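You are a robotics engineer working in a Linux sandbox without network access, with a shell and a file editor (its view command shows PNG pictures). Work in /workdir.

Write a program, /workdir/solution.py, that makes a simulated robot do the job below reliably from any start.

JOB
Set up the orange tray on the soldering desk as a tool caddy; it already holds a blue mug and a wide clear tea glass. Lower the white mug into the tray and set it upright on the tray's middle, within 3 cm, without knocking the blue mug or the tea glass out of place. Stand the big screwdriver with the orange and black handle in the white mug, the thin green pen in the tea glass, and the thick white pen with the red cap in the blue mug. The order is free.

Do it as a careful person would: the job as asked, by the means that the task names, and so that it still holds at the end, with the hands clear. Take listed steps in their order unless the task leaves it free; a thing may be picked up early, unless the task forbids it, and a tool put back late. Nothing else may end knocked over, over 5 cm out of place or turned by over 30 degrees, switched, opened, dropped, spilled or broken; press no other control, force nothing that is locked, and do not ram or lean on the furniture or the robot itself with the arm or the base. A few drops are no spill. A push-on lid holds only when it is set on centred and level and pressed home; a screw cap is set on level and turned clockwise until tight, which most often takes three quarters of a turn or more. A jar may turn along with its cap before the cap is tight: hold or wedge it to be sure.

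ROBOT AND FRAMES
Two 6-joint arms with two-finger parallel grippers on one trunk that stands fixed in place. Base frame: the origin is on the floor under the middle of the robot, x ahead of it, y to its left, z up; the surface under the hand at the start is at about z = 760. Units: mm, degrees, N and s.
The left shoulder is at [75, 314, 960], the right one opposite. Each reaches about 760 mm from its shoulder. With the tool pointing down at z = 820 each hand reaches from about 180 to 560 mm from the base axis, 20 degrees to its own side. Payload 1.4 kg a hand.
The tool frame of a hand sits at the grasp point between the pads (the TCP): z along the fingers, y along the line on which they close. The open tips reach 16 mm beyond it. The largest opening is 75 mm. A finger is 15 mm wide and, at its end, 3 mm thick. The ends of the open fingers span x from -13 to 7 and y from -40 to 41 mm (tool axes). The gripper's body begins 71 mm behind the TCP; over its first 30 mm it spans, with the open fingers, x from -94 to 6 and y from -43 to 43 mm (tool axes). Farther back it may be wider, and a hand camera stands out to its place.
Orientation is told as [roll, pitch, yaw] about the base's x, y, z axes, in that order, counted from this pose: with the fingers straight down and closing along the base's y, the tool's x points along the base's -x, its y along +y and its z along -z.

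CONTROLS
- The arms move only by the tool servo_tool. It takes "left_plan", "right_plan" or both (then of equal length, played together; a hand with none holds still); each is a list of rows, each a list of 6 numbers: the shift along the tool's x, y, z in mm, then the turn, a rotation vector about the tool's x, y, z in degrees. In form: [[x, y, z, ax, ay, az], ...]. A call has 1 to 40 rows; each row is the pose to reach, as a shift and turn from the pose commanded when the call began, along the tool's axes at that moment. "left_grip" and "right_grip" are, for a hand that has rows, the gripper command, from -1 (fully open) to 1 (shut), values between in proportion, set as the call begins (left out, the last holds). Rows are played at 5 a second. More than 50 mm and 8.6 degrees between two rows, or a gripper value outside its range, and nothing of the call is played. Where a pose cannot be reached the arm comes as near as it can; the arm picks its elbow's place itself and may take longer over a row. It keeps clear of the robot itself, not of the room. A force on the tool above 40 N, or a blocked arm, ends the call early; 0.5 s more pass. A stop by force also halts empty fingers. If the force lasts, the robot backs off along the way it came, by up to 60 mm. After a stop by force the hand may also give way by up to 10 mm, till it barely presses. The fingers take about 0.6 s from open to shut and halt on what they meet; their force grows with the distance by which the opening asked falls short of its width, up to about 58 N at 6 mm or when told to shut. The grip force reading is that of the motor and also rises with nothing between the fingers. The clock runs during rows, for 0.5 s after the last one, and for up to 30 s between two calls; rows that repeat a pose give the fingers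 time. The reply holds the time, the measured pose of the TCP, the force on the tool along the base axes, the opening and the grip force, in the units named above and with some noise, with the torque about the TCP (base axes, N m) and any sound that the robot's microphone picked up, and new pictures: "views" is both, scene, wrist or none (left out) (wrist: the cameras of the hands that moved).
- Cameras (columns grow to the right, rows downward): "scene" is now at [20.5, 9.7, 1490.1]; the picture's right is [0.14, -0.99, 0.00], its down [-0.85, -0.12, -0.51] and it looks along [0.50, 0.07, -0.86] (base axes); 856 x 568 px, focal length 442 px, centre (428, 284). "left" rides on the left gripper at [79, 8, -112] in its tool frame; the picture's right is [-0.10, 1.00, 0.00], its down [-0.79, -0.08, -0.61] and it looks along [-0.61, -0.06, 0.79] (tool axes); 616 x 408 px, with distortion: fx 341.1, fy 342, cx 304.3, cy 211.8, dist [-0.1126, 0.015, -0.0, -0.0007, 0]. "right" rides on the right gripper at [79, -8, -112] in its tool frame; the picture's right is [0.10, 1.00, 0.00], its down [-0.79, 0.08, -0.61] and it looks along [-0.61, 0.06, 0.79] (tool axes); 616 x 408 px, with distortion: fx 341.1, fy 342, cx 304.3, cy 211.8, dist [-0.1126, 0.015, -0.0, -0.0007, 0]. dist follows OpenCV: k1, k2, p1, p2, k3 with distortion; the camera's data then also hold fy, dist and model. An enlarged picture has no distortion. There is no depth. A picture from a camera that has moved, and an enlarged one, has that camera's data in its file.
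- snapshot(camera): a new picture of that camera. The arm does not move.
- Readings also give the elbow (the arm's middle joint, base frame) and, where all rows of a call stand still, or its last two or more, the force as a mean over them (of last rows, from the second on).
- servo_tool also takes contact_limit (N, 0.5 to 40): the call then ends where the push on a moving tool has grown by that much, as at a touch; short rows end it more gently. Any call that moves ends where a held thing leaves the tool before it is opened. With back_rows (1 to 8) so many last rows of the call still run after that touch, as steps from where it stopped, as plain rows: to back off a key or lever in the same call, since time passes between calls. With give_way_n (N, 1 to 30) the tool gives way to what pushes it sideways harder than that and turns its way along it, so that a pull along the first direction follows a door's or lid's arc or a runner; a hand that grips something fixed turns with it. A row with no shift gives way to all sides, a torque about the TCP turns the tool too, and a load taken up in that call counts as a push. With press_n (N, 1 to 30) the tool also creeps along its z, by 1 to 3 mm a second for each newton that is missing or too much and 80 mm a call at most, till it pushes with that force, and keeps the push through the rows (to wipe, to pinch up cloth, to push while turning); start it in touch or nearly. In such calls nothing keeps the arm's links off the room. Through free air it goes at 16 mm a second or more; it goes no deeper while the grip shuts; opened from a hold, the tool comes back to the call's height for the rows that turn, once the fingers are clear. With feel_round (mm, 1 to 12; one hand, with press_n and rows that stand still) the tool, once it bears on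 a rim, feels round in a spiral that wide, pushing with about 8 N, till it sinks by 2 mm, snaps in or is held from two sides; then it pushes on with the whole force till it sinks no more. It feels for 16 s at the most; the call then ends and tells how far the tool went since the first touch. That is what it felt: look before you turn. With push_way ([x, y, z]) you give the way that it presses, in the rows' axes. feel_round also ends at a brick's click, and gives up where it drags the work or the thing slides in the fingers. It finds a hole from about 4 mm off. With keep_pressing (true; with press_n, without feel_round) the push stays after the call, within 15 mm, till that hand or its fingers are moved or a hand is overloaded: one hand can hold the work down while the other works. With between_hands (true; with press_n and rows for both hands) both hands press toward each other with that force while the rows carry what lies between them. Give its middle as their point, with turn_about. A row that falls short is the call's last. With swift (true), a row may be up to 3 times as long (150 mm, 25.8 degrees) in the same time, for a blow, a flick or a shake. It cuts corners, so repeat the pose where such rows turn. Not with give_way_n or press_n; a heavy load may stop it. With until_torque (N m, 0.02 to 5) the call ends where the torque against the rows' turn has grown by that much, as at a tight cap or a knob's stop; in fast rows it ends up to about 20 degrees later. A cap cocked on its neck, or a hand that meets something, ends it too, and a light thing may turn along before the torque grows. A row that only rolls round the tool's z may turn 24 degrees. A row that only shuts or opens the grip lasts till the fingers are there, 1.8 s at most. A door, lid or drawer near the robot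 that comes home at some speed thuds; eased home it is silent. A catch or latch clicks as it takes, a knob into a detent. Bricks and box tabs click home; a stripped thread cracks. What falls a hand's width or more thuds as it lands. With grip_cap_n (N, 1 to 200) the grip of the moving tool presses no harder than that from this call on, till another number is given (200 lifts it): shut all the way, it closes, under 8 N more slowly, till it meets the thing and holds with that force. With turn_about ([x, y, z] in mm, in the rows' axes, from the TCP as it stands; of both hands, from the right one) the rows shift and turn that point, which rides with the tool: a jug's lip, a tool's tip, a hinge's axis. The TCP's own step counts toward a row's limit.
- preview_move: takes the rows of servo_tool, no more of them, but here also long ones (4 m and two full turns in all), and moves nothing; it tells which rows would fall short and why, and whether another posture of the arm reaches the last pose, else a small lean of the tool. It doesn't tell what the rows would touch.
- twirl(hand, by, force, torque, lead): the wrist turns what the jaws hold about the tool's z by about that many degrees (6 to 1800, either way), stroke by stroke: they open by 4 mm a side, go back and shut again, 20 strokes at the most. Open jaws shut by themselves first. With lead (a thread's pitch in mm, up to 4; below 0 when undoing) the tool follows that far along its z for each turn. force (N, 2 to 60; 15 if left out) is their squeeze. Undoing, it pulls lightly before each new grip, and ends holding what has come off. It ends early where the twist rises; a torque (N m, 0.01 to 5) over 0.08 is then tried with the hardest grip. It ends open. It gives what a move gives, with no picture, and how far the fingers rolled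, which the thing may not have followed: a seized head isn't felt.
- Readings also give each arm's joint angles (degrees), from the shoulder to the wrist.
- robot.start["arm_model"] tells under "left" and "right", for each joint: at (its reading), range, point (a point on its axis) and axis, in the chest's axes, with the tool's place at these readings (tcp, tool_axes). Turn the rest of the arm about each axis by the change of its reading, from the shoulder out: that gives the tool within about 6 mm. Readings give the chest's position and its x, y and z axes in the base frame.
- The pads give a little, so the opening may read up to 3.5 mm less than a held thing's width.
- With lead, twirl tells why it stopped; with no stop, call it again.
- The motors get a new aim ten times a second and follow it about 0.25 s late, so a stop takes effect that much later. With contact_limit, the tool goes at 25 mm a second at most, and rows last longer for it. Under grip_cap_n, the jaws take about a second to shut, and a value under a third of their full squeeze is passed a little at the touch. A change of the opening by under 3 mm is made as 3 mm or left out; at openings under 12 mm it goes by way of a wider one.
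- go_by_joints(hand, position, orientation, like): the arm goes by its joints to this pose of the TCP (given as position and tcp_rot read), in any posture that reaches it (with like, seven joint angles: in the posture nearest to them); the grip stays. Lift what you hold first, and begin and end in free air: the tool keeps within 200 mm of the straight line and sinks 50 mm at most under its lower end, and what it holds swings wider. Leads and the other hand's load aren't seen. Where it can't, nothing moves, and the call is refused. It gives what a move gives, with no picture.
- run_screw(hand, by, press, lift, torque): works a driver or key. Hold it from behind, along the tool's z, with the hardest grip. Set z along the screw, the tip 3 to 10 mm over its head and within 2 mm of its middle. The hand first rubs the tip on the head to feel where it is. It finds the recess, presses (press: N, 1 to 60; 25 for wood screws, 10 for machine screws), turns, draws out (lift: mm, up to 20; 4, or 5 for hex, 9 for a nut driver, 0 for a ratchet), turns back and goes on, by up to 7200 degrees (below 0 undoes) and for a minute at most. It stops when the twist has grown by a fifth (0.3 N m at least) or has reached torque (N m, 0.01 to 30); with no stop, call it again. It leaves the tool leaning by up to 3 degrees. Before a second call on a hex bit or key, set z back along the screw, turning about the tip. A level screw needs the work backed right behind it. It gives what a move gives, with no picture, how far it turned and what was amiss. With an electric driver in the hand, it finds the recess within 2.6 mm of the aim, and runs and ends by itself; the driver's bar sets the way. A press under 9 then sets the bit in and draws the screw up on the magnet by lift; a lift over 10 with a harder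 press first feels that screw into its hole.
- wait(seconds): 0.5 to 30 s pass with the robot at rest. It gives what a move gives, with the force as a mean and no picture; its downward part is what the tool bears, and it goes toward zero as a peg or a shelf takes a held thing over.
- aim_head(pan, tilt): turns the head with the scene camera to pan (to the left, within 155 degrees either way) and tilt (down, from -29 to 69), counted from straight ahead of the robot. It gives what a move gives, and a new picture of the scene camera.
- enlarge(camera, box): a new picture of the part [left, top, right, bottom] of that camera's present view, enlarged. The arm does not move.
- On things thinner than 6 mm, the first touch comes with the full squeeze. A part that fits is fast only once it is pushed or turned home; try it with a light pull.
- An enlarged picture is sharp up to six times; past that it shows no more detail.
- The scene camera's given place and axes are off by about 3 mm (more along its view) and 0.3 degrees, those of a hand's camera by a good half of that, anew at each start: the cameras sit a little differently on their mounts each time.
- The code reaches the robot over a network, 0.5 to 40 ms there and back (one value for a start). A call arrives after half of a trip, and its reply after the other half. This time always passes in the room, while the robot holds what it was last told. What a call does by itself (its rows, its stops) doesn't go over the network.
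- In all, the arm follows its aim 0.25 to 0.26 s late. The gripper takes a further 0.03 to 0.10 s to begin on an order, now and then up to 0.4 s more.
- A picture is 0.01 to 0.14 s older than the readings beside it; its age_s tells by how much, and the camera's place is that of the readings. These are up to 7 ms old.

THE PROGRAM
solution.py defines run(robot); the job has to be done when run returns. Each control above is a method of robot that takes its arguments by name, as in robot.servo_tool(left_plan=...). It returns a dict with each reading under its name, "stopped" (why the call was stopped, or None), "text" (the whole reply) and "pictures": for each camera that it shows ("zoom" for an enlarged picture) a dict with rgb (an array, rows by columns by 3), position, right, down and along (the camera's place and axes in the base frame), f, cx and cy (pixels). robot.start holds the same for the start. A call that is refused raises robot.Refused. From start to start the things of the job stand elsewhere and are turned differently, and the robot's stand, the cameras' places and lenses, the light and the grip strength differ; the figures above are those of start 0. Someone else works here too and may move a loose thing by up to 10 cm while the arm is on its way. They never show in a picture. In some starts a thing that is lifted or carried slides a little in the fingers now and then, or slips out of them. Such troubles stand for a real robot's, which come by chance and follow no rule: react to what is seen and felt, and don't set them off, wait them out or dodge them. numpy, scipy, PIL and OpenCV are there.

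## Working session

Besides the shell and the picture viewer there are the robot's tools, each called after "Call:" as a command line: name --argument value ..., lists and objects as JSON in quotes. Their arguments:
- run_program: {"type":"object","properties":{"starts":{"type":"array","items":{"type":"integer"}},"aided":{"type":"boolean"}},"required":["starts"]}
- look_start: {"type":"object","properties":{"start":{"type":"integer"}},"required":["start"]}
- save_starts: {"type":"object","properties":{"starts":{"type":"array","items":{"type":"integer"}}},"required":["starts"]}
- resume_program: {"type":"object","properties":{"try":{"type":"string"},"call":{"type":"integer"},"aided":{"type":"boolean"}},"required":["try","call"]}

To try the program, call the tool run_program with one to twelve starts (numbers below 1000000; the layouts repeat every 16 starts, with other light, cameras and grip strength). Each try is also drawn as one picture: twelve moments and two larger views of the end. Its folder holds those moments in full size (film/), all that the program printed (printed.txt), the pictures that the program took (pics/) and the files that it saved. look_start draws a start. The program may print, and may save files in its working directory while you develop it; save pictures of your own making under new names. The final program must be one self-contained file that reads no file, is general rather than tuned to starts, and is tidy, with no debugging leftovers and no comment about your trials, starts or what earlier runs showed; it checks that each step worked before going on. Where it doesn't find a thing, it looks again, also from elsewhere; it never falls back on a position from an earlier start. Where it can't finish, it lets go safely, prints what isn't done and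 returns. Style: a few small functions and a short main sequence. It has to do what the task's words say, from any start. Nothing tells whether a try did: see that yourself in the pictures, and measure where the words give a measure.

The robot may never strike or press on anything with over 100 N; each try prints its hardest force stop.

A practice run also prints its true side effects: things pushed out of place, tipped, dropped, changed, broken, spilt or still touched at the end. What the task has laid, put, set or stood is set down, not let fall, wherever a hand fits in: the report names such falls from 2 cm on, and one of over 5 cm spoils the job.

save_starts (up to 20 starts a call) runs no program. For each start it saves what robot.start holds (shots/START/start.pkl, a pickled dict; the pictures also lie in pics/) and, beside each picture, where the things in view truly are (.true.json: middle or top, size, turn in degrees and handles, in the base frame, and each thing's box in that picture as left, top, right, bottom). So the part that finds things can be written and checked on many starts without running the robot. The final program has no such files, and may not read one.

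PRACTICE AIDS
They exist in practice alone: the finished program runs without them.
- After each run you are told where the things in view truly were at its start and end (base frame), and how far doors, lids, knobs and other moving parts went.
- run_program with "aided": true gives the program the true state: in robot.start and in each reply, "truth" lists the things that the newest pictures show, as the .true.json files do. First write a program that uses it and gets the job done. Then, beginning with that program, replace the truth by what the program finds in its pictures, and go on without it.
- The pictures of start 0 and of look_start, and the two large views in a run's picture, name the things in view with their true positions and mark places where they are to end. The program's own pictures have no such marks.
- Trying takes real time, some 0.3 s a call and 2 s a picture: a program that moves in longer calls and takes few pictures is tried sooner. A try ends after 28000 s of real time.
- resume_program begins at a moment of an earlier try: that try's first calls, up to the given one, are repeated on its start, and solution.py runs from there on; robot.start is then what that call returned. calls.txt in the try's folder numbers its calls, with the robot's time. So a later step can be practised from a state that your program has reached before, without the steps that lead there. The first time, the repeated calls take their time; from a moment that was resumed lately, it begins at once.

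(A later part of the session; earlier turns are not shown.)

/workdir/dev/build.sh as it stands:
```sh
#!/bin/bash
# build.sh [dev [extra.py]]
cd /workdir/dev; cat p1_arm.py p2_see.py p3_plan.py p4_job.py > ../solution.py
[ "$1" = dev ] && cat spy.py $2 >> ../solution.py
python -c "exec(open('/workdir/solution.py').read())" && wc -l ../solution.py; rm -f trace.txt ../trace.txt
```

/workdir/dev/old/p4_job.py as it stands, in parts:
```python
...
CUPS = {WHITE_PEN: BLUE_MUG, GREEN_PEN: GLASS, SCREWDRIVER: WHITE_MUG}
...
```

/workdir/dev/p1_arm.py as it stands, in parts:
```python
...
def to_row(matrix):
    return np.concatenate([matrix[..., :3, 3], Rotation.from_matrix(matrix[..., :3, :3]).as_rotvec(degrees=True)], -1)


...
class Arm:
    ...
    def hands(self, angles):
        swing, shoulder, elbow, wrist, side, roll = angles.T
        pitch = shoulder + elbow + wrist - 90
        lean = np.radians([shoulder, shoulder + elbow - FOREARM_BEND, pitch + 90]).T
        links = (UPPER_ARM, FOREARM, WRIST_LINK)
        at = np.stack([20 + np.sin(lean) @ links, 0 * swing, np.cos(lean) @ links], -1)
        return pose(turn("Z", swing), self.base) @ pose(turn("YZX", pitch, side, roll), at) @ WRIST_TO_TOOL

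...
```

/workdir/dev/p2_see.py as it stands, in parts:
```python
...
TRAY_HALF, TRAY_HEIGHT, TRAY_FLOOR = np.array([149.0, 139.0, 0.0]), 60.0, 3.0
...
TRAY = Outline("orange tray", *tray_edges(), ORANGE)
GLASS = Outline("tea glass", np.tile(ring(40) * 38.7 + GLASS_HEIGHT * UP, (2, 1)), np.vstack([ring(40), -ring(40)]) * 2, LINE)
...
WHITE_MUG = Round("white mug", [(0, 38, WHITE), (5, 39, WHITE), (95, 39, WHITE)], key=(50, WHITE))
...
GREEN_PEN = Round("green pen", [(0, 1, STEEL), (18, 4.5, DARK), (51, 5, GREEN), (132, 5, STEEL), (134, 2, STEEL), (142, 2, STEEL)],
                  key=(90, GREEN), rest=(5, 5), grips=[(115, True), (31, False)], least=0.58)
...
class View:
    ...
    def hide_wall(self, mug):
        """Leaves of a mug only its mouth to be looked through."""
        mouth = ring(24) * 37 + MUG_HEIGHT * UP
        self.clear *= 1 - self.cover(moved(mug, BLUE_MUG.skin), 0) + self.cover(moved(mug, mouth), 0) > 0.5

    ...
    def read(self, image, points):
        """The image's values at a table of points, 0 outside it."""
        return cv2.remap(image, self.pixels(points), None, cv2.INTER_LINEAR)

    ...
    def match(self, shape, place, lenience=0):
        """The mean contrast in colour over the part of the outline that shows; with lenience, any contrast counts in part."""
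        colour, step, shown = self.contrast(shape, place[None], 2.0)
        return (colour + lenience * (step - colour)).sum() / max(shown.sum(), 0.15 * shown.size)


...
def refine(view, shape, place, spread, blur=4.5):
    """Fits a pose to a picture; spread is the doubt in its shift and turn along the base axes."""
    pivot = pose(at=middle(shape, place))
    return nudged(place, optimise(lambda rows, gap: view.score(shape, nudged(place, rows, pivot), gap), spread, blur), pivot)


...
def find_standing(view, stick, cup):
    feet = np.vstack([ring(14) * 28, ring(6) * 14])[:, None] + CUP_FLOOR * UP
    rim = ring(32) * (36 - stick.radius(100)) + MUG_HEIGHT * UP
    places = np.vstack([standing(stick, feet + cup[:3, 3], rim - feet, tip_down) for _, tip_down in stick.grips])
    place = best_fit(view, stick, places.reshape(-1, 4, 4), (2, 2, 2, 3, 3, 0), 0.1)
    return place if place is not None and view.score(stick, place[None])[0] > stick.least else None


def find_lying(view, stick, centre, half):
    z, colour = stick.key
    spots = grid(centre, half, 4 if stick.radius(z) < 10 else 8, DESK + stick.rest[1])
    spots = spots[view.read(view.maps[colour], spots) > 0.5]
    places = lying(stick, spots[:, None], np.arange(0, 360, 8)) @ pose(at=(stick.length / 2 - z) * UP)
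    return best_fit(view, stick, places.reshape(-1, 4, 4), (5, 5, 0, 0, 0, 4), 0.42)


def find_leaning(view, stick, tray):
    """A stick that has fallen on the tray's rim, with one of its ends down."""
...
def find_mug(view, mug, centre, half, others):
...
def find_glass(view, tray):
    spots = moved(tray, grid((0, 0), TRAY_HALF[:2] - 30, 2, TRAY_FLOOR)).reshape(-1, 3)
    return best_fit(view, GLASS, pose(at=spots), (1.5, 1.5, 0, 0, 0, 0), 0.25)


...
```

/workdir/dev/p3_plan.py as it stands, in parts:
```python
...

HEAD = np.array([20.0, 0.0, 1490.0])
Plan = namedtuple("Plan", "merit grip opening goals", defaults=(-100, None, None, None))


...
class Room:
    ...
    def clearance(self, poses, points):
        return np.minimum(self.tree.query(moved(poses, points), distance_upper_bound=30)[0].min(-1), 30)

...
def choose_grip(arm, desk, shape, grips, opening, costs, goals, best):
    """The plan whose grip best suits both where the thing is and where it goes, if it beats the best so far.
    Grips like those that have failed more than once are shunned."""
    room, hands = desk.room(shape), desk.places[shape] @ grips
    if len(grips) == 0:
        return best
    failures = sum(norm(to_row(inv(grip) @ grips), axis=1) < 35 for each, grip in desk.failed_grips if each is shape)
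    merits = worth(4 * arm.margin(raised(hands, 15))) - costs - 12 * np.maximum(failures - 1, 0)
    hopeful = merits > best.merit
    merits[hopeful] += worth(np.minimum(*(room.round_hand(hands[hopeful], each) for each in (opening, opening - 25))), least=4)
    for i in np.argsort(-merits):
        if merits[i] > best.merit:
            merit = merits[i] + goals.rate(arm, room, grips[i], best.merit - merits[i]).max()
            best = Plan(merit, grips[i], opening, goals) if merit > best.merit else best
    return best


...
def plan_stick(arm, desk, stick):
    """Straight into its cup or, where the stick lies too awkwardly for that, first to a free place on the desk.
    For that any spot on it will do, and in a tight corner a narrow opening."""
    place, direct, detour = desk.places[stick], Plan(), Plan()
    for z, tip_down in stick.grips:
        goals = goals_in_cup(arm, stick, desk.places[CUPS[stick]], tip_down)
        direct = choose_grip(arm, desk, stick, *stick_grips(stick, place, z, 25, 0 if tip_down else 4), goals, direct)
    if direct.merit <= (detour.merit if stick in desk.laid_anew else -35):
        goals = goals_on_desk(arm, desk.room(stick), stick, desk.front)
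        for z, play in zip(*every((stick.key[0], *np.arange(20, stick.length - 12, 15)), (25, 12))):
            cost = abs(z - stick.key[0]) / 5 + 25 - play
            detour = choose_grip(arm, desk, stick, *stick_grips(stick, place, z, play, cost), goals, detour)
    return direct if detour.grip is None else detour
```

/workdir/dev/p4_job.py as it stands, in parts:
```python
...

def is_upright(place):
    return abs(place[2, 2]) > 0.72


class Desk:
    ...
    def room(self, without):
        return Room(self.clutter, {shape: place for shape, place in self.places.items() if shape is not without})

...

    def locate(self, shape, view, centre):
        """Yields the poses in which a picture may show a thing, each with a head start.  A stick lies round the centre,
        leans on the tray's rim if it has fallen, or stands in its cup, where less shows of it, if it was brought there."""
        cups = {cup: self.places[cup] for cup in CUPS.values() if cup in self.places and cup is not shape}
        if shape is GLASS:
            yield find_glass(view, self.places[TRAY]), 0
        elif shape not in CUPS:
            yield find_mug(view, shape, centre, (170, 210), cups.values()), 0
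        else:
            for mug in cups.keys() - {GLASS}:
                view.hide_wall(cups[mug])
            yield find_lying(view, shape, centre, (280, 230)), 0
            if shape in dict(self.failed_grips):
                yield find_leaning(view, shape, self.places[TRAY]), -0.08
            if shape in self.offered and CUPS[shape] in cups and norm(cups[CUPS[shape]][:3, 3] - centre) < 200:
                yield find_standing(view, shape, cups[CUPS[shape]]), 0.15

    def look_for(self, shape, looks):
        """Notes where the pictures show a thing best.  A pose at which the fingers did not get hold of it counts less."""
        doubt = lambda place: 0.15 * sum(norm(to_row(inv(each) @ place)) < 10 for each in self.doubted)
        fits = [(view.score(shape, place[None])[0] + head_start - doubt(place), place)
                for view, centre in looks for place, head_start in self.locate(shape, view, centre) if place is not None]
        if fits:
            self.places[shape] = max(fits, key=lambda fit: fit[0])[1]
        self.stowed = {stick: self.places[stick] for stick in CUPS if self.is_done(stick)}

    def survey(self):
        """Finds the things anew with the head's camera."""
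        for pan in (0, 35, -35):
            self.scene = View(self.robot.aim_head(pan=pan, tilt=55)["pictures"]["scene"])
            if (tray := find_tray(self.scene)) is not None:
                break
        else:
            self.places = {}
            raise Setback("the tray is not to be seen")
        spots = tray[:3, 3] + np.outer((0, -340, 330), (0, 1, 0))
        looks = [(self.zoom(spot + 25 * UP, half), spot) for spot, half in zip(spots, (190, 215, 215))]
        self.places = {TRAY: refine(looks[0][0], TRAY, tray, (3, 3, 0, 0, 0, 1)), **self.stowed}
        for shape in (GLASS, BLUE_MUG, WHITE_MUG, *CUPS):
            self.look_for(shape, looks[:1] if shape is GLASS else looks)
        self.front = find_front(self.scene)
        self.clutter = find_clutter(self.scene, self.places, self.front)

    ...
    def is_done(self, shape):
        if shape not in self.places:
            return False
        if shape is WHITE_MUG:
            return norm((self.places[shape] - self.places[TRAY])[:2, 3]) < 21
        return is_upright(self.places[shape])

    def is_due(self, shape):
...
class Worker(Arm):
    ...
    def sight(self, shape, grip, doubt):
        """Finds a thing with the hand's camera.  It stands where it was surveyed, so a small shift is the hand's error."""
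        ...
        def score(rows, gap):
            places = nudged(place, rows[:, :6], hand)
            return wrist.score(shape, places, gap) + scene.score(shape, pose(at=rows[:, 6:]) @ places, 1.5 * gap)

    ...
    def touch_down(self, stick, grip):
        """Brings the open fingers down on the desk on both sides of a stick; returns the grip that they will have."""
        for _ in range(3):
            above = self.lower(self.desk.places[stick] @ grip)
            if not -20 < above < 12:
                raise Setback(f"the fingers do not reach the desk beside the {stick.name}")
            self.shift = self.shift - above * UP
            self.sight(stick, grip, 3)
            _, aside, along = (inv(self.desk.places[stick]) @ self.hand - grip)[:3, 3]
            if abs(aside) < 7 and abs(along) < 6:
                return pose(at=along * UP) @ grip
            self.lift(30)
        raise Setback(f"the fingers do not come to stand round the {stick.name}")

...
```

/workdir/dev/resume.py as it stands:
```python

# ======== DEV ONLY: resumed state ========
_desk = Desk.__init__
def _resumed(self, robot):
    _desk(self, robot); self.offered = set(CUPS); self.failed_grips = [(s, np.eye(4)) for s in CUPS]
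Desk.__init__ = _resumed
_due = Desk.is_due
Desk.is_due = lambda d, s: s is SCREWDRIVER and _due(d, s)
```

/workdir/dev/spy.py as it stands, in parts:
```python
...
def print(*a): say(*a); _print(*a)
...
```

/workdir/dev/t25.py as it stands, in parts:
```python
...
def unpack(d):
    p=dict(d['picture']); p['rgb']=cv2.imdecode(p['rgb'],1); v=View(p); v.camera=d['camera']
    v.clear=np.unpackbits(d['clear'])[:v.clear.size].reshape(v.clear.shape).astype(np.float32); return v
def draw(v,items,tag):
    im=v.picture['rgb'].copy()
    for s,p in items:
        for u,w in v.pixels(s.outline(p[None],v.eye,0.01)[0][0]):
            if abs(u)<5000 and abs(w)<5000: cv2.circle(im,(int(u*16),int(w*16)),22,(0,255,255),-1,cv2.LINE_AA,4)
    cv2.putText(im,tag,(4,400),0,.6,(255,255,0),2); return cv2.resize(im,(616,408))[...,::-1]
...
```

```bash
cd /workdir/dev; export OPENBLAS_NUM_THREADS=1; python - <<'E'
def sub(f,a,b):
    s=open(f).read(); assert s.count(a)==1,(f,a,s.count(a)); open(f,'w').write(s.replace(a,b))
f='p4_job.py'
sub(f,'''def is_upright(place):
    return abs(place[2, 2]) > 0.72
''','''HEAD_STARTS = {"plain": 0, "leaning": -0.08, "stowed": 0.15}  # leaning is rare, and little shows of a stick in its cup
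''')
s=open(f).read()
old=s[s.index('    def locate'):s.index('    def survey')]
new='''    def locate(self, shape, view, centre):
        """Yields each posture that a thing may have, with its pose in a picture or None.  A stick lies round the centre,
        leans on the tray's rim if it has fallen, or is stowed in its cup if it was brought there."""
        cups = {cup: self.places[cup] for cup in CUPS.values() if cup in self.places and cup is not shape}
        if shape is GLASS:
            yield "plain", find_glass(view, self.places[TRAY])
        elif shape not in CUPS:
            yield "plain", find_mug(view, shape, centre, (170, 210), cups.values())
        else:
            for mug in cups.keys() - {GLASS}:
                view.hide_wall(cups[mug])
            yield "plain", find_lying(view, shape, centre, (280, 230))
            if shape in dict(self.failed_grips):
                yield "leaning", find_leaning(view, shape, self.places[TRAY])
            if shape in self.offered and CUPS[shape] in cups and norm(cups[CUPS[shape]][:3, 3] - centre) < 200:
                yield "stowed", find_standing(view, shape, cups[CUPS[shape]])

    def look_for(self, shape, looks):
        """Notes where the pictures show a thing best.  A pose at which the fingers did not get hold of it counts less."""
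        doubt = lambda place: 0.15 * sum(norm(to_row(inv(each) @ place)) < 10 for each in self.doubted)
        fits = [(view.score(shape, place[None])[0] + HEAD_STARTS[posture] - doubt(place), posture, place)
                for view, centre in looks for posture, place in self.locate(shape, view, centre) if place is not None]
        if fits:
            _, posture, self.places[shape] = max(fits, key=lambda fit: fit[0])
            self.stowed.pop(shape, None)
            if posture == "stowed":
                self.stowed[shape] = self.places[shape]

'''
open(f,'w').write(s.replace(old,new))
sub(f,'''        if shape not in self.places:
            return False
        if shape is WHITE_MUG:
            return norm((self.places[shape] - self.places[TRAY])[:2, 3]) < 21
        return is_upright(self.places[shape])
''','''        if shape is WHITE_MUG and shape in self.places:
            return norm((self.places[shape] - self.places[TRAY])[:2, 3]) < 21
        return shape in self.stowed
''')
E
grep -n "is_upright\|stowed" p?_*.py spy.py; ./build.sh dev resume.py; ls ../runs/033_start14/film ../runs/032_start14/film; grep -ril "dropped" ../runs/*/ --include=*.txt | head
```

```text
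p4_job.py:5:HEAD_STARTS = {"plain": 0, "leaning": -0.08, "stowed": 0.15}  # leaning is rare, and little shows of a stick in its cup
p4_job.py:13:        self.places, self.clutter, self.stowed = {}, np.zeros((0, 3)), {}
p4_job.py:28:        leans on the tray's rim if it has fallen, or is stowed in its cup if it was brought there."""
p4_job.py:41:                yield "stowed", find_standing(view, shape, cups[CUPS[shape]])
p4_job.py:50:            self.stowed.pop(shape, None)
p4_job.py:51:            if posture == "stowed":
p4_job.py:52:                self.stowed[shape] = self.places[shape]
p4_job.py:65:        self.places = {TRAY: refine(looks[0][0], TRAY, tray, (3, 3, 0, 0, 0, 1)), **self.stowed}
p4_job.py:81:        return shape in self.stowed
1104 ../solution.py
../runs/032_start14/film:
00_0s.png
01_33s.png
02_61s.png
03_103s.png
04_131s.png
05_167s.png
06_213s.png
07_268s.png
08_339s.png
09_445s.png
10_549s.png
11_621s.png

../runs/033_start14/film:
00_466s.png
01_523s.png
02_581s.png
03_691s.png
04_768s.png
05_852s.png
06_925s.png
07_999s.png
08_1041s.png
09_1066s.png
10_1086s.png
11_1096s.png
```

View /workdir/runs/033_start14/film.png

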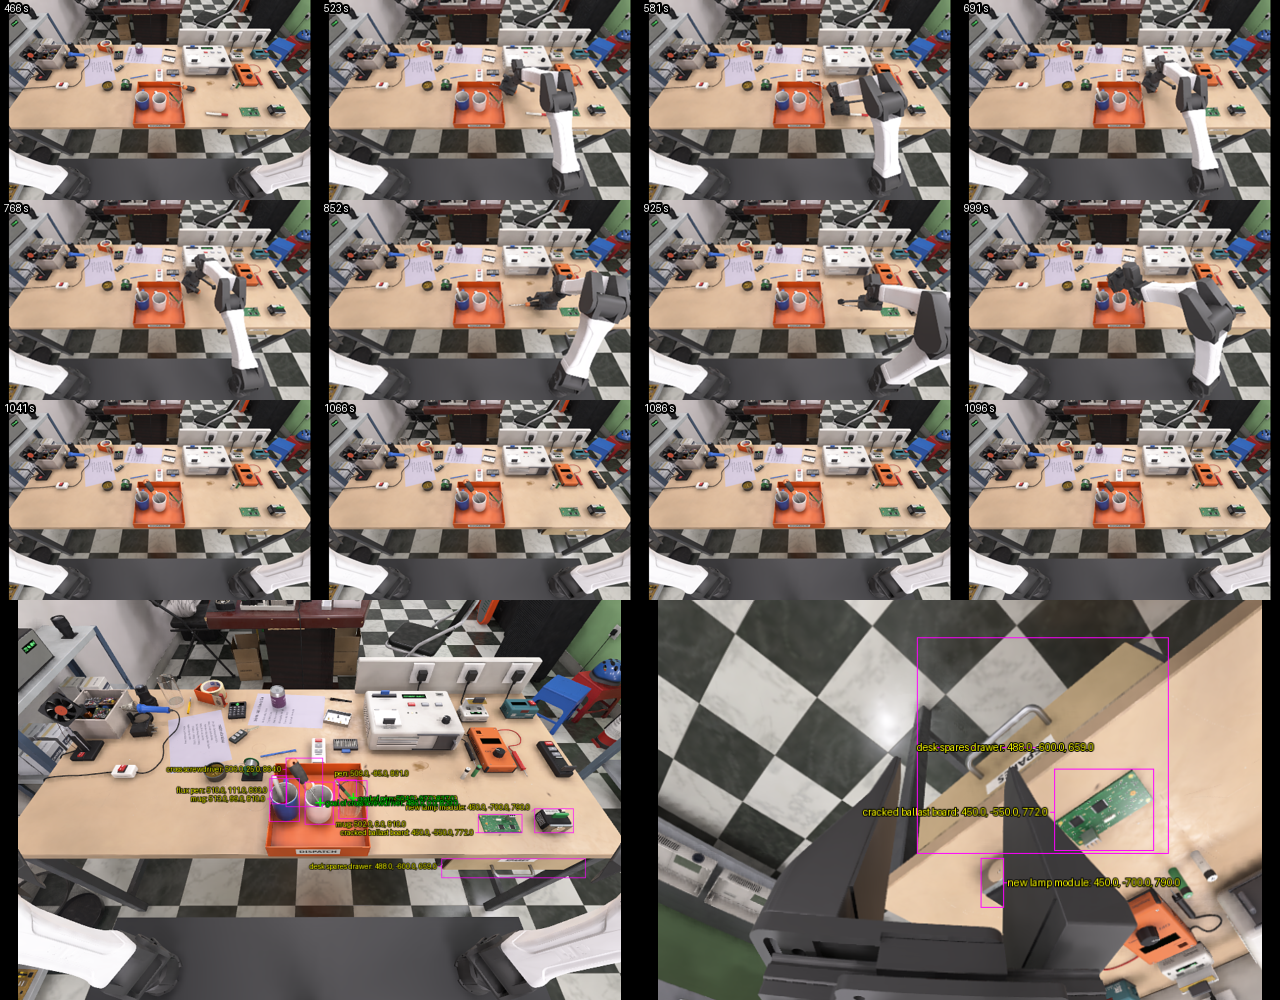

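```bash
cd /workdir; sed -n 69,84p runs/026_start9/trace.txt | cut -c1-230; cd dev; cat > t37.py <<'E'
exec(open('t25.py').read().split("if __name__")[0])
C=[c for c in pickle.load(open('../runs/026_start9/log.pkl','rb'))[1] if 158<=c['n']<=175]
ims=[]
for c in C:
    if c['kind']=='survey' and c['n']==159: ims.append(draw(unpack(c['views'][1]),[(GREEN_PEN,c['places']['green pen'])],'survey'))
    if c['kind']=='sight':
        v=unpack(c['views'][0]); ims.append(draw(v,[(GREEN_PEN,c['before'])],f"sight {c['n']}"))
        seen=refine(v,GREEN_PEN,c['before'],(7,7,7,0,0,3.5),14); print(c['n'],v.match(GREEN_PEN,seen,.35),(seen-c['before'])[:3,3])
ims=ims[:4]; ims+=[ims[0]*0]*(-len(ims)%2)
cv2.imwrite('../pics/a.png',np.vstack([np.hstack(ims[i:i+2]) for i in range(0,len(ims),2)]))
E
OPENBLAS_NUM_THREADS=1 python t37.py
```

```text
[154 t349] Setback: test drop
[159 t357] survey  front 345 tra [497,44,775] -0 m0.45|wpen [523,155,830] 66 m0.54|gla [505,-54,809] 0 m0.95|bmug [501,144,810] 0 m0.55|wmug [496,45,810] -32 m0.77|gpen [424,-68,765] -16 m0.70|scr [547,-331,772] -86 m0.73
[159 t357] LANDED green pen [417.0, -61.0, 769.0] tray [497.  44.] seen [424. -68. 765.]
[159 t357] TAKE green pen right joints [ 43.  40. 100.  31. -29.  54.] grip [15. -2. 42.] [-86.  12.  50.]
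[162 t374] sight green pen  shift [-3.3 -4.7 -1.6] turn 0.7 m0.27 dz -4.2
[164 t376] sight green pen  shift [-6.9 -2.8 -1.6] turn -0.2 m0.23 dz -4.3
[167 t384] lower -> 1 off [0.7 0.8] rot [-0.1 -0.7 -0.2] z 825 [791, 782, 781] F [1.7, 4.5, 6.8]
[168 t385] sight green pen FAILED shift [-6.9 -2.8 -2.7] turn -0.0 m0.00 dz 4.0
[168 t385] Setback: the green pen is no longer where it was
[174 t398] survey  front 345 tra [497,44,775] -0 m0.45|wpen [523,155,830] 66 m0.54|gla [505,-54,809] 0 m0.95|bmug [501,144,810] 0 m0.55|wmug [496,45,810] -32 m0.77|gpen [424,-68,765] -16 m0.69|scr [547,-331,772] -86 m0.73
[174 t398] TAKE screwdriver right joints [-16.  67.  52.  63.  16.  69.] grip [  4.   0. 156.] [-95.  -7. -31.]
[177 t411] sight screwdriver  shift [ 3.3 -6.6 -1.6] turn 0.8 m0.87 dz 2.0
[180 t415] sight screwdriver  shift [ 2.8 -4.1 -1.6] turn -0.2 m0.88 dz 1.3
[183 t423] lower -> 0 off [-3.5  1.4] rot [0.8 0.9 0.6] z 825 [793, 780, 780] F [1.4, 4.1, 4.3]
[184 t423] sight screwdriver  shift [ 2.2 -5.1 -1.2] turn 0.4 m0.61 dz 1.1
[185 t426] shut -> 31.7
162 0.42070743 [11.9 -1.8 -5.7]
164 0.42998457 [12.7 -6.7 -7.7]
168 0.26228637 [16.  18.4 28.6]
```

View /workdir/pics/a.png

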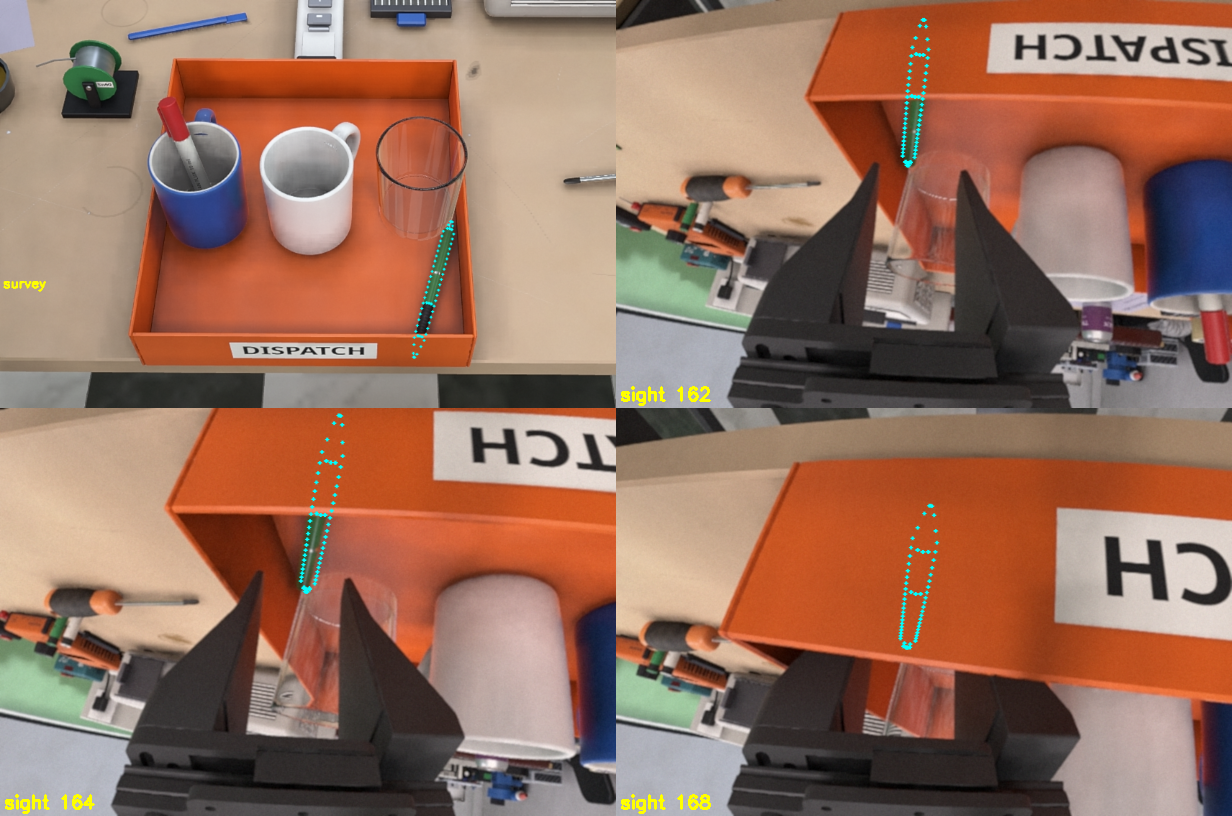

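```bash
cd /workdir/dev; export OPENBLAS_NUM_THREADS=1; cat t30.py; python - <<'E'
def sub(f,a,b):
    s=open(f).read(); assert s.count(a)==1,(f,a,s.count(a)); open(f,'w').write(s.replace(a,b))
f='p3_plan.py'
sub(f,'''HEAD = np.array([20.0, 0.0, 1490.0])
''','''HEAD = np.array([20.0, 0.0, 1490.0])
LINE_OF_SIGHT = np.linspace((79, 0, -112), (15, 0, 0), 14)  # from a hand's camera to its fingertips
''')
sub(f,'''    for i in np.argsort(-merits):
''','''    merits[hopeful] -= 30 * (room.clearance(hands[hopeful], LINE_OF_SIGHT) < 8)
    for i in np.argsort(-merits):
''')
sub(f,'''    Grips like those that have failed more than once are shunned."""''','''    Grips like those that have failed more than once are shunned, and so are those where the hand's camera is blind."""''')
sub(f,'''    if direct.merit <= (detour.merit if stick in desk.laid_anew else -35):''','''    if direct.grip is None or (direct.merit < -35 and stick not in desk.laid_anew):''')
f='p4_job.py'
sub(f,'''        self.places, self.clutter, self.stowed = {}, np.zeros((0, 3)), {}
        self.laid_anew, self.offered, self.failed_grips, self.doubted = set(), set(), [], []
''','''        self.places, self.clutter = {}, np.zeros((0, 3))
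        self.stowed = {}  # the poses of the sticks that were seen in their cups
        self.offered, self.laid_anew = set(), set()  # things that were carried to their goal, and to a free place
        self.failed_grips, self.doubted = [], []  # grips that led nowhere, and poses at which nothing was gripped
''')
E
sed -i 's/s is SCREWDRIVER and/s is GREEN_PEN and/' resume.py; ./build.sh dev resume.py; mkdir -p cur; cp p?_*.py cur/; (timeout 500 python t30.py old6 1 16 plain > o1.txt 2>&1 &); timeout 500 python t30.py cur 1 16 plain > o2.txt 2>&1; sleep 15; diff o1.txt o2.txt; tail -5 o2.txt
```

```text
# plans for sticks near the tray / far away; exact clearance with dense models.  usage: t30.py DIR SEED N MODE
import sys,os,pickle,glob,re,time,numpy as np
D=sys.argv[1]
exec(''.join(open(f'{D}/p{k}.py').read() for k in ('1_arm','2_see','3_plan','4_job')))
np.set_printoptions(precision=1,suppress=True,linewidth=200)
ALL={s.name:s for s in (TRAY,GLASS,BLUE_MUG,WHITE_MUG,*CUPS)}
class R: pass
r=R(); r.start=pickle.load(open('../shots/0/start.pkl','rb')); LAY=pickle.load(open('layouts.pkl','rb'))
def desk_of(n):
    d=Desk(r); L=LAY[n]; d.places={ALL[k]:p.copy() for k,p in L['places'].items()}; d.clutter=L['clutter']; d.front=L['front']; return d
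def dense_fingers(o):
    z=np.arange(16,-57.1,-1.5); back=np.interp(z,(-57,-42,-25,16),(-100,-62,-42,-6))
    return np.array([(x,s*(o/2+k*(8-.3*zz)),zz) for zz,b in zip(z,back) for x in np.arange(6,b,-2) for s in (-1,1) for k in (0,1)])
def exact(d,hand,o):
    P=moved(hand,np.vstack([dense_fingers(o),*hand_parts(o)[2:]])); q=moved(inv(d.places[TRAY]),P)
    out=np.maximum(np.abs(q[:,:2])-TRAY_HALF[:2],-1e9); h=np.where(out.max(1)>0,norm(np.maximum(out,0),axis=1),out.max(1)); v=q[:,2]-60
    best=np.where((h<0)&(v<0),np.maximum(h,v),np.hypot(np.maximum(h,0),np.maximum(v,0))).min()
    for c in (GLASS,BLUE_MUG):
        q=P-d.places[c][:3,3]; h=norm(q[:,:2],axis=1)-39; v=q[:,2]-94
        best=min(best,np.where((h<0)&(v<0),np.maximum(h,v),np.hypot(np.maximum(h,0),np.maximum(v,0))).min())
    return best
rng=np.random.default_rng(int(sys.argv[2])); mode=sys.argv[4]; res=[]
for it in range(int(sys.argv[3])):
    n=it%16 if mode=='plain' else rng.integers(16); d=desk_of(n); shape=[SCREWDRIVER,GREEN_PEN,WHITE_PEN][it//16%3 if mode=='plain' else it%3]
    d.places[WHITE_MUG]=pose(turn('Z',-40),d.places[TRAY][:3,3]+(-8,0,3)); room=d.room(shape); T=d.places[TRAY][:3,3]
    arm=Worker(r,'right',d); arm.bias=arm.shift=np.array([20.,-5,0]); p=d.places[shape]
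    while mode!='plain':
        at=T+(rng.uniform(-120,120),-139-rng.uniform(10,70),0) if mode=='near' else arm.base+turn('Z',rng.uniform(-20,25))[:,0]*rng.uniform(580,680)
        p=lying(shape,at,rng.uniform(0,360)); pts=moved(p,shape.skin)
        if room.clearance(p[None],shape.skin)[0]>3 and pts[:,0].min()>d.front and (np.abs(pts-T)[:,:2]>TRAY_HALF[:2]).any(1).all(): break
    d.places[shape]=p; t=time.time(); P=plan_stick(arm,d,shape); g,goals,o=(P.grip,P.goals,P.opening) if len(P)==4 else (*P,spread_for(shape)); t=time.time()-t
    if mode=='plain': print(n,shape.name,None if g is None else to_row(g).round(),goals.target is None); res.append((g is None,0,t)); continue
    res.append((g is None,99 if g is None else exact(d,p@g,o),t))
    if res[-1][1]<0 and len(sys.argv)>5:
        h=p@g; print(shape.name,'mid',(middle(shape,p)-T).round(),'hd',round(heading_of(p[:3,2])),'tcp',(h[:3,3]-T).round(),'zax',h[:3,2].round(2)*100,'room',[room.round_hand(h[None],o-c)[0].round(1) for c in (0,25)],'exact',round(res[-1][1]),'relay',goals.target is None)
res=np.array(res); print(D,mode,'none',int(res[:,0].sum()),'collide',(res[:,1]<0).sum(),'tight<3',(res[:,1]<3).sum(),'of',len(res),'time',res[:,2].mean().round(1),np.sort(res[:,1])[:8])
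1108 ../solution.py
17c17
< old6 plain none 0 collide 0 tight<3 16 of 16 time 0.4 [0. 0. 0. 0. 0. 0. 0. 0.]
---
> cur plain none 0 collide 0 tight<3 16 of 16 time 0.4 [0. 0. 0. 0. 0. 0. 0. 0.]
12 screwdriver [   6.    0.  155.  122.    4. -129.] False
13 screwdriver [   4.   -0.  156. -143.   -0.  110.] False
14 screwdriver [  10.   -2.  160. -147.   15.   90.] False
15 screwdriver [   8.   -1.  157. -138.    9.  107.] False
cur plain none 0 collide 0 tight<3 16 of 16 time 0.4 [0. 0. 0. 0. 0. 0. 0. 0.]
```

```bash
cd /workdir/dev; export OPENBLAS_NUM_THREADS=1; (timeout 500 python t30.py old6 1 48 plain > o1.txt 2>&1; timeout 300 python t30.py old6 5 60 near >> o1.txt ) & timeout 500 python t30.py cur 1 48 plain > o2.txt 2>&1; timeout 300 python t30.py cur 5 60 near >> o2.txt; wait; diff o1.txt o2.txt
```

```text
49,50c49,50
< old6 plain none 0 collide 0 tight<3 48 of 48 time 0.5 [0. 0. 0. 0. 0. 0. 0. 0.]
< old6 near none 5 collide 1 tight<3 1 of 60 time 0.8 [-7.   3.9  4.   4.5  5.9  6.1  6.4  8.4]
---
> cur plain none 0 collide 0 tight<3 48 of 48 time 0.5 [0. 0. 0. 0. 0. 0. 0. 0.]
> cur near none 5 collide 0 tight<3 0 of 60 time 0.9 [3.9 4.  4.5 4.7 5.9 6.1 6.4 8.4]
```

Call:
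resume_program --try "026_start9" --call 159 --aided true

```text
start 9: the program ran to its end; ended at 587 s after 90 calls; force stops 0; side effects: none; picture: runs/034_start9/film.png
truly, at the start (base frame, mm): mug middle [506.0, 298.0, 807.0], turned 0.0 degrees; dispatch tray top [495.0, 51.0, 763.0], turned -90.0 degrees; pen middle [434.0, -195.0, 765.0], turned -92.0 degrees; tea glass middle [504.0, -48.0, 809.0], turned -90.0 degrees; cross screwdriver middle [543.0, -293.0, 775.0], turned 95.0 degrees; flux pen middle [390.0, -238.0, 767.0], turned -89.0 degrees; mug middle [513.0, 148.0, 810.0], turned 0.0 degrees; cracked ballast board middle [450.0, -500.0, 772.0], turned -90.0 degrees; desk spares drawer middle [488.0, -550.0, 659.0], slid to 0.0 (shut 0.0, open 312.0); white projector lens shutter middle [742.0, -396.0, 815.0], slid to 0.0 (shut 0.0, open 66.0); brass wool pot middle [645.0, 400.0, 769.0], turned -90.0 degrees; soldering iron power switch middle [650.0, 710.0, 788.0], turned to -7.0 degrees (shut -7.0, open 7.0); dispatch tray middle [495.0, 51.0, 790.0], turned -90.0 degrees; iron cord switch middle [650.0, 710.0, 772.0], turned -90.0 degrees; white projector focus dial middle [800.0, -390.0, 868.0], turned to 0.0 degrees (shut 0.0, open 120.0); multimeter range dial middle [705.0, -570.0, 806.0], turned to 0.0 degrees (shut 0.0, open 120.0)
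truly, at the end (base frame, mm): mug middle [504.0, 42.0, 810.0], turned -33.0 degrees; pen middle [417.0, -61.0, 769.0], turned 164.0 degrees; tea glass middle [504.0, -48.0, 809.0], turned -90.0 degrees; cross screwdriver middle [543.0, -293.0, 775.0], turned 95.0 degrees; flux pen middle [511.0, 158.0, 832.0], turned 39.0 degrees; mug middle [513.0, 148.0, 810.0], turned 0.0 degrees; new lamp module middle [450.0, -650.0, 790.0], turned -90.0 degrees; cracked ballast board middle [450.0, -500.0, 772.0], turned -90.0 degrees; desk spares drawer middle [488.0, -550.0, 659.0], slid to 0.0 (shut 0.0, open 312.0)
truly, parts that move: desk spares drawer slides from 0 (shut) to 312 (open) mm: 0 at the start, 0 to 0 on the way, 0 at the end; white projector lens shutter slides from 0 (shut) to 66 (open) mm: 0 at the start, 0 to 0 on the way, 0 at the end; soldering iron power switch turns from -7 (shut) to 7 (open) degrees: -7 at the start, -7 to -7 on the way, -7 at the end; white projector focus dial turns from 0 (shut) to 120 (open) degrees: 0 at the start, 0 to 0 on the way, 0 at the end; multimeter range dial turns from 0 (shut) to 120 (open) degrees: 0 at the start, 0 to 0 on the way, 0 at the end; white projector lamp cover turns from 0 (shut) to 105 (open) degrees: -0 at the start, -0 to -0 on the way, -0 at the end; air conditioner remote battery lid turns from 0 (shut) to 105 (open) degrees: -0 at the start, -0 to -0 on the way, -0 at the end; solder spool reel turns from 0 (shut) to 360 (open) degrees: 0 at the start, 0 to 0 on the way, 0 at the end
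Setback: the green pen is no longer where it was
Setback: no grip on the green pen can be reached
Setback: the green pen is no longer where it was
Setback: no grip on the green pen can be reached
Setback: the green pen is no longer where it was
Setback: no grip on the green pen can be reached
Setback: the green pen is no longer where it was
Setback: no grip on the green pen can be reached
Setback: no grip on the green pen can be reached
Not in place: green pen, screwdriver
```

```bash
cd /workdir; cut -c1-220 runs/034_start9/trace.txt | sed 's/front.*|gpen/gpen/'
```

```text
[6 t361] survey  gpen [424,-68,765] -16 m0.70|scr [547,-331,772] -86 m0.73
[8 t378] calibrate right [ 0.1 -1.9  3.6] [ 1.9 -0.9 -0.7] err [ 3.1 -3.3 -0.8] ['0.41', '0.68', '0.59']
[8 t378] TAKE green pen right open 35 joints [ 43.  39. 100.  31. -28.  51.] grip [15. -2. 42.] [-86.  12.  50.]
[11 t385] sight green pen  shift [-9.4  0.4 -0.7] turn 1.5 m0.25 dz -5.1
[13 t387] sight green pen  shift [-5.6 -0.4 -0.7] turn -0.3 m0.27 dz -1.8
[16 t395] lower -> 2 off [0.4 0.1] rot [-0.  -0.8 -0. ] z 824 [788, 781, 781] F [1.5, 4.9, 5.6]
[17 t396] sight green pen FAILED shift [-5.6 -0.4 -2.8] turn -0.0 m0.00 dz 5.3
[17 t396] Setback: the green pen is no longer where it was
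[23 t409] survey  gpen [393,-61,794] -13 m0.69|scr [547,-331,772] -86 m0.73
[23 t409] Setback: no grip on the green pen can be reached
[27 t420] survey  gpen [424,-68,765] -16 m0.69|scr [547,-331,772] -86 m0.73
[27 t420] TAKE green pen right open 35 joints [ 43.  39. 100.  31. -28.  51.] grip [15. -2. 42.] [-86.  12.  50.]
[30 t437] sight green pen  shift [-4.7 -2.5 -0.7] turn 0.6 m0.26 dz -2.1
[32 t440] sight green pen  shift [-8.5 -0.8 -0.7] turn -0.3 m0.22 dz -3.4
[35 t448] lower -> 2 off [1.  0.6] rot [-0.2 -0.8 -0. ] z 824 [790, 781, 781] F [2.6, 5.2, 5.9]
[36 t448] sight green pen FAILED shift [-8.5 -0.8 -3. ] turn 0.0 m0.00 dz 2.4
[36 t448] Setback: the green pen is no longer where it was
[42 t461] survey  gpen [393,-61,794] -13 m0.68|scr [547,-331,772] -86 m0.73
[42 t461] Setback: no grip on the green pen can be reached
[46 t472] survey  gpen [424,-68,765] -16 m0.69|scr [547,-331,772] -86 m0.73
[46 t472] TAKE green pen right open 34 joints [ 41.  42.  93.  41. -18.  52.] grip [15. -2. 26.] [-94.  13.  31.]
[49 t491] sight green pen  shift [ 0.1 -1.9 -0.7] turn 0.7 m0.54 dz -0.4
[52 t494] sight green pen  shift [-2.3 -2.  -0.7] turn -0.4 m0.30 dz -0.1
[55 t502] lower -> 2 off [1.  0.3] rot [-0.  -0.  -0.5] z 824 [796, 783, 782] F [1.6, 5.2, 4.7]
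[56 t502] sight green pen FAILED shift [-2.3 -2.  -3.1] turn -0.0 m0.07 dz 32.6
[56 t502] Setback: the green pen is no longer where it was
[62 t515] survey  gpen [393,-61,794] -13 m0.68|scr [547,-331,772] -86 m0.72
[62 t515] Setback: no grip on the green pen can be reached
[66 t525] survey  gpen [424,-68,765] -16 m0.69|scr [547,-331,772] -86 m0.74
[66 t525] TAKE green pen right open 34 joints [ 41.  42.  93.  41. -18.  52.] grip [15. -2. 26.] [-94.  13.  31.]
[69 t542] sight green pen  shift [-0.1 -2.6 -0.7] turn -0.6 m0.60 dz 0.4
[72 t546] sight green pen  shift [-3.2 -2.1 -0.7] turn 0.8 m0.27 dz 0.2
[75 t553] lower -> 3 off [0.5 0.2] rot [ 0.2 -0.2  0.9] z 822 [795, 783, 783] F [1.8, 5.3, 4.8]
[76 t554] sight green pen FAILED shift [-3.2 -2.1 -3.3] turn -0.0 m0.08 dz 32.0
[76 t554] Setback: the green pen is no longer where it was
[82 t567] survey  gpen [393,-61,794] -13 m0.69|scr [547,-331,772] -86 m0.73
[82 t567] Setback: no grip on the green pen can be reached
[86 t576] survey  gpen [424,-68,765] -16 m0.69|scr [547,-331,772] -86 m0.73
[86 t576] Setback: no grip on the green pen can be reached
[90 t586] survey  gpen [393,-61,794] -13 m0.68|scr [547,-331,772] -86 m0.73
[90 t586] Not in place: green pen, screwdriver
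[90 t586] cpu 105 MB 285
```

```bash
cd /workdir/dev; export OPENBLAS_NUM_THREADS=1; python - <<'E'
def sub(f,a,b):
    s=open(f).read(); assert s.count(a)==1,(f,a,s.count(a)); open(f,'w').write(s.replace(a,b))
f='p3_plan.py'
sub(f,'''LINE_OF_SIGHT = np.linspace((79, 0, -112), (15, 0, 0), 14)  # from a hand's camera to its fingertips
''','')
sub(f,'''    merits[hopeful] -= 30 * (room.clearance(hands[hopeful], LINE_OF_SIGHT) < 8)
''','')
sub(f,''', and so are those where the hand's camera is blind."""''','''."""''')
f='p4_job.py'
sub(f,'''            self.sight(stick, grip, 3)
            _, aside''','''            if (np.abs(inv(self.desk.places[TRAY]) @ self.hand)[:2, 3] > TRAY_HALF[:2]).any():  # within the tray its wall blocks the view
                self.sight(stick, grip, 3)
            _, aside''')
E
./build.sh dev resume.py; awk 'length>135' p?_*.py
```

```text
1107 ../solution.py
        across, along = norm(away, axis=1, keepdims=True).astype(np.float32), (sight * axis).sum(1, keepdims=True).astype(np.float32) + z
HANDLE = Outline("handle", np.array([(x, y, z) for x, z in ARCH for y in (-6.5, 6.5)]), np.tile([(0, -1, 0), (0, 1, 0)], (6, 1)), WHITE)
        tried = np.vstack([best, pairs[0] + 0.6 * (pairs[1] - pairs[2]) + noise * random.standard_normal(pairs[0].shape) * (spread > 0)])
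            clear = np.min([room.clearance(sagged, points), moved(sagged, points)[..., 2].min(1) - DESK, 30 * self.margin(path)], axis=0)
            if (np.abs(inv(self.desk.places[TRAY]) @ self.hand)[:2, 3] > TRAY_HALF[:2]).any():  # within the tray its wall blocks the view
```

Call:
resume_program --try "026_start9" --call 159 --aided true

```text
start 9: the program ran to its end; ended at 497 s after 64 calls; force stops 0; side effects: none; picture: runs/035_start9/film.png
truly, at the start (base frame, mm): mug middle [506.0, 298.0, 807.0], turned 0.0 degrees; dispatch tray top [495.0, 51.0, 763.0], turned -90.0 degrees; pen middle [434.0, -195.0, 765.0], turned -92.0 degrees; tea glass middle [504.0, -48.0, 809.0], turned -90.0 degrees; cross screwdriver middle [543.0, -293.0, 775.0], turned 95.0 degrees; flux pen middle [390.0, -238.0, 767.0], turned -89.0 degrees; mug middle [513.0, 148.0, 810.0], turned 0.0 degrees; cracked ballast board middle [450.0, -500.0, 772.0], turned -90.0 degrees; desk spares drawer middle [488.0, -550.0, 659.0], slid to 0.0 (shut 0.0, open 312.0); white projector lens shutter middle [742.0, -396.0, 815.0], slid to 0.0 (shut 0.0, open 66.0); brass wool pot middle [645.0, 400.0, 769.0], turned -90.0 degrees; soldering iron power switch middle [650.0, 710.0, 788.0], turned to -7.0 degrees (shut -7.0, open 7.0); dispatch tray middle [495.0, 51.0, 790.0], turned -90.0 degrees; iron cord switch middle [650.0, 710.0, 772.0], turned -90.0 degrees; white projector focus dial middle [800.0, -390.0, 868.0], turned to 0.0 degrees (shut 0.0, open 120.0); multimeter range dial middle [705.0, -570.0, 806.0], turned to 0.0 degrees (shut 0.0, open 120.0)
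truly, at the end (base frame, mm): mug middle [504.0, 41.0, 810.0], turned -33.0 degrees; pen middle [511.0, -35.0, 833.0], turned 62.0 degrees; tea glass middle [505.0, -45.0, 809.0], turned -90.0 degrees; cross screwdriver middle [543.0, -293.0, 775.0], turned 95.0 degrees; flux pen middle [511.0, 158.0, 832.0], turned 39.0 degrees; mug middle [513.0, 148.0, 810.0], turned 0.0 degrees; new lamp module middle [450.0, -650.0, 790.0], turned -90.0 degrees; cracked ballast board middle [450.0, -500.0, 772.0], turned -90.0 degrees; desk spares drawer middle [488.0, -550.0, 659.0], slid to 0.0 (shut 0.0, open 312.0)
truly, parts that move: desk spares drawer slides from 0 (shut) to 312 (open) mm: 0 at the start, 0 to 0 on the way, 0 at the end; white projector lens shutter slides from 0 (shut) to 66 (open) mm: 0 at the start, 0 to 0 on the way, 0 at the end; soldering iron power switch turns from -7 (shut) to 7 (open) degrees: -7 at the start, -7 to -7 on the way, -7 at the end; white projector focus dial turns from 0 (shut) to 120 (open) degrees: 0 at the start, 0 to 0 on the way, 0 at the end; multimeter range dial turns from 0 (shut) to 120 (open) degrees: 0 at the start, 0 to 0 on the way, 0 at the end; air conditioner remote battery lid turns from 0 (shut) to 105 (open) degrees: -0 at the start, -0 to -0 on the way, -0 at the end; air conditioner remote down button slides from 0 (shut) to 3 (open) mm: -0 at the start, -0 to -0 on the way, -0 at the end; air conditioner remote up button slides from 0 (shut) to 3 (open) mm: -0 at the start, -0 to -0 on the way, -0 at the end
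Not in place: screwdriver
```

```bash
cd /workdir; cut -c1-220 runs/035_start9/trace.txt | sed 's/front.*|gpen/gpen/'
```

```text
[6 t361] survey  gpen [424,-67,765] -16 m0.68|scr [547,-331,772] -86 m0.73
[8 t378] calibrate right [ 0.1 -1.8  3.6] [ 1.4 -1.  -0.9] err [ 2.8 -3.3 -1. ] ['0.40', '0.68', '0.59']
[8 t378] TAKE green pen right open 35 joints [ 43.  39. 100.  31. -28.  51.] grip [15. -2. 42.] [-86.  12.  50.]
[11 t385] sight green pen  shift [-9.6 -0.7 -0.9] turn 1.0 m0.24 dz -6.2
[14 t388] sight green pen  shift [-5.8 -1.3 -0.9] turn -0.4 m0.24 dz -0.8
[17 t396] lower -> 2 off [ 0.5 -0.4] rot [-0.2 -0.5 -0.3] z 824 [790, 782, 782] F [1.1, 5.0, 5.5]
[18 t398] shut -> 9.0
[21 t401] hold green pen 3 in hand [ 2.6  0.4  0.5 -0.4 -1.6 -0.4] shift [-4.4 -3.  -2.8] 0.58/1.0 0.85/0.3 w 9.0 err [-6.  5.  5.]
[24 t407] hold green pen 3 in hand [ 1.1 -0.6 -0.4  0.9  0.   0.7] shift [6.2 1.6 0.1] 0.70/1.0 0.89/0.7 w 9.0 err [-4. 10.  2.]
[28 t417] lower -> -3 off [ 1.3 -0.1] rot [-0.6  0.5  1.1] z 828 [797, 781, 778] F [1.6, 4.5, 5.1]
[28 t417] LET GO joints [  3.  45.  90.  57. -26. 100.] [ 445. -314.  779.] tilt 29
[36 t429] survey  gpen [441,-340,765] -93 m0.91|scr [547,-331,772] -86 m0.7
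[36 t429] TAKE green pen right open 34 joints [ 19.  51.  91.  50. -26. -69.] grip [12. -0. 24.] [-87.   0.  50.]
[39 t447] sight green pen  shift [ 1.6 -4.1 -0.9] turn 0.3 m0.86 dz -0.7
[41 t450] sight green pen  shift [ 0.9 -5.  -0.9] turn -0.1 m0.86 dz 0.1
[44 t458] lower -> 0 off [0.9 0.3] rot [ 0.9  1.  -0.5] z 820 [785, 775, 774] F [0.6, 5.0, 5.6]
[45 t458] sight green pen  shift [-1.1 -4.4 -1.3] turn -1.1 m0.69 dz 0.5
[46 t461] shut -> 8.3
[49 t464] hold green pen 1 in hand [ 0.3  0.   0.1  0.  -0.3 -0.1] shift [-1.1 -3.8 -1.7] 0.72/0.7 0.87/0.4 w 8.0 err [-0.  8. -1.]
[52 t470] hold green pen 1 in hand [ 0.3  0.2 -0.2 -0.1 -0.5  0.2] shift [ 4.3 -4.8 -0.6] 0.58/0.7 0.80/0.7 w 8.0 err [-7.  8.  2.]
[57 t484] lower -> 4 off [0.7 0.8] rot [-0.2 -1.   0.3] z 1007 [951, 912, 895, 895] F [0.9, 1.7, 3.8, 4.1]
[57 t484] LET GO joints [ 20.  34.  89.  21.  38. -41.] [508. -50. 892.] tilt 50
[64 t497] survey  gpen [518,-42,827] -113 m0.65|scr [547,-331,772] -86 m0.7
[64 t497] Not in place: screwdriver
[64 t497] cpu 36 MB 263
```

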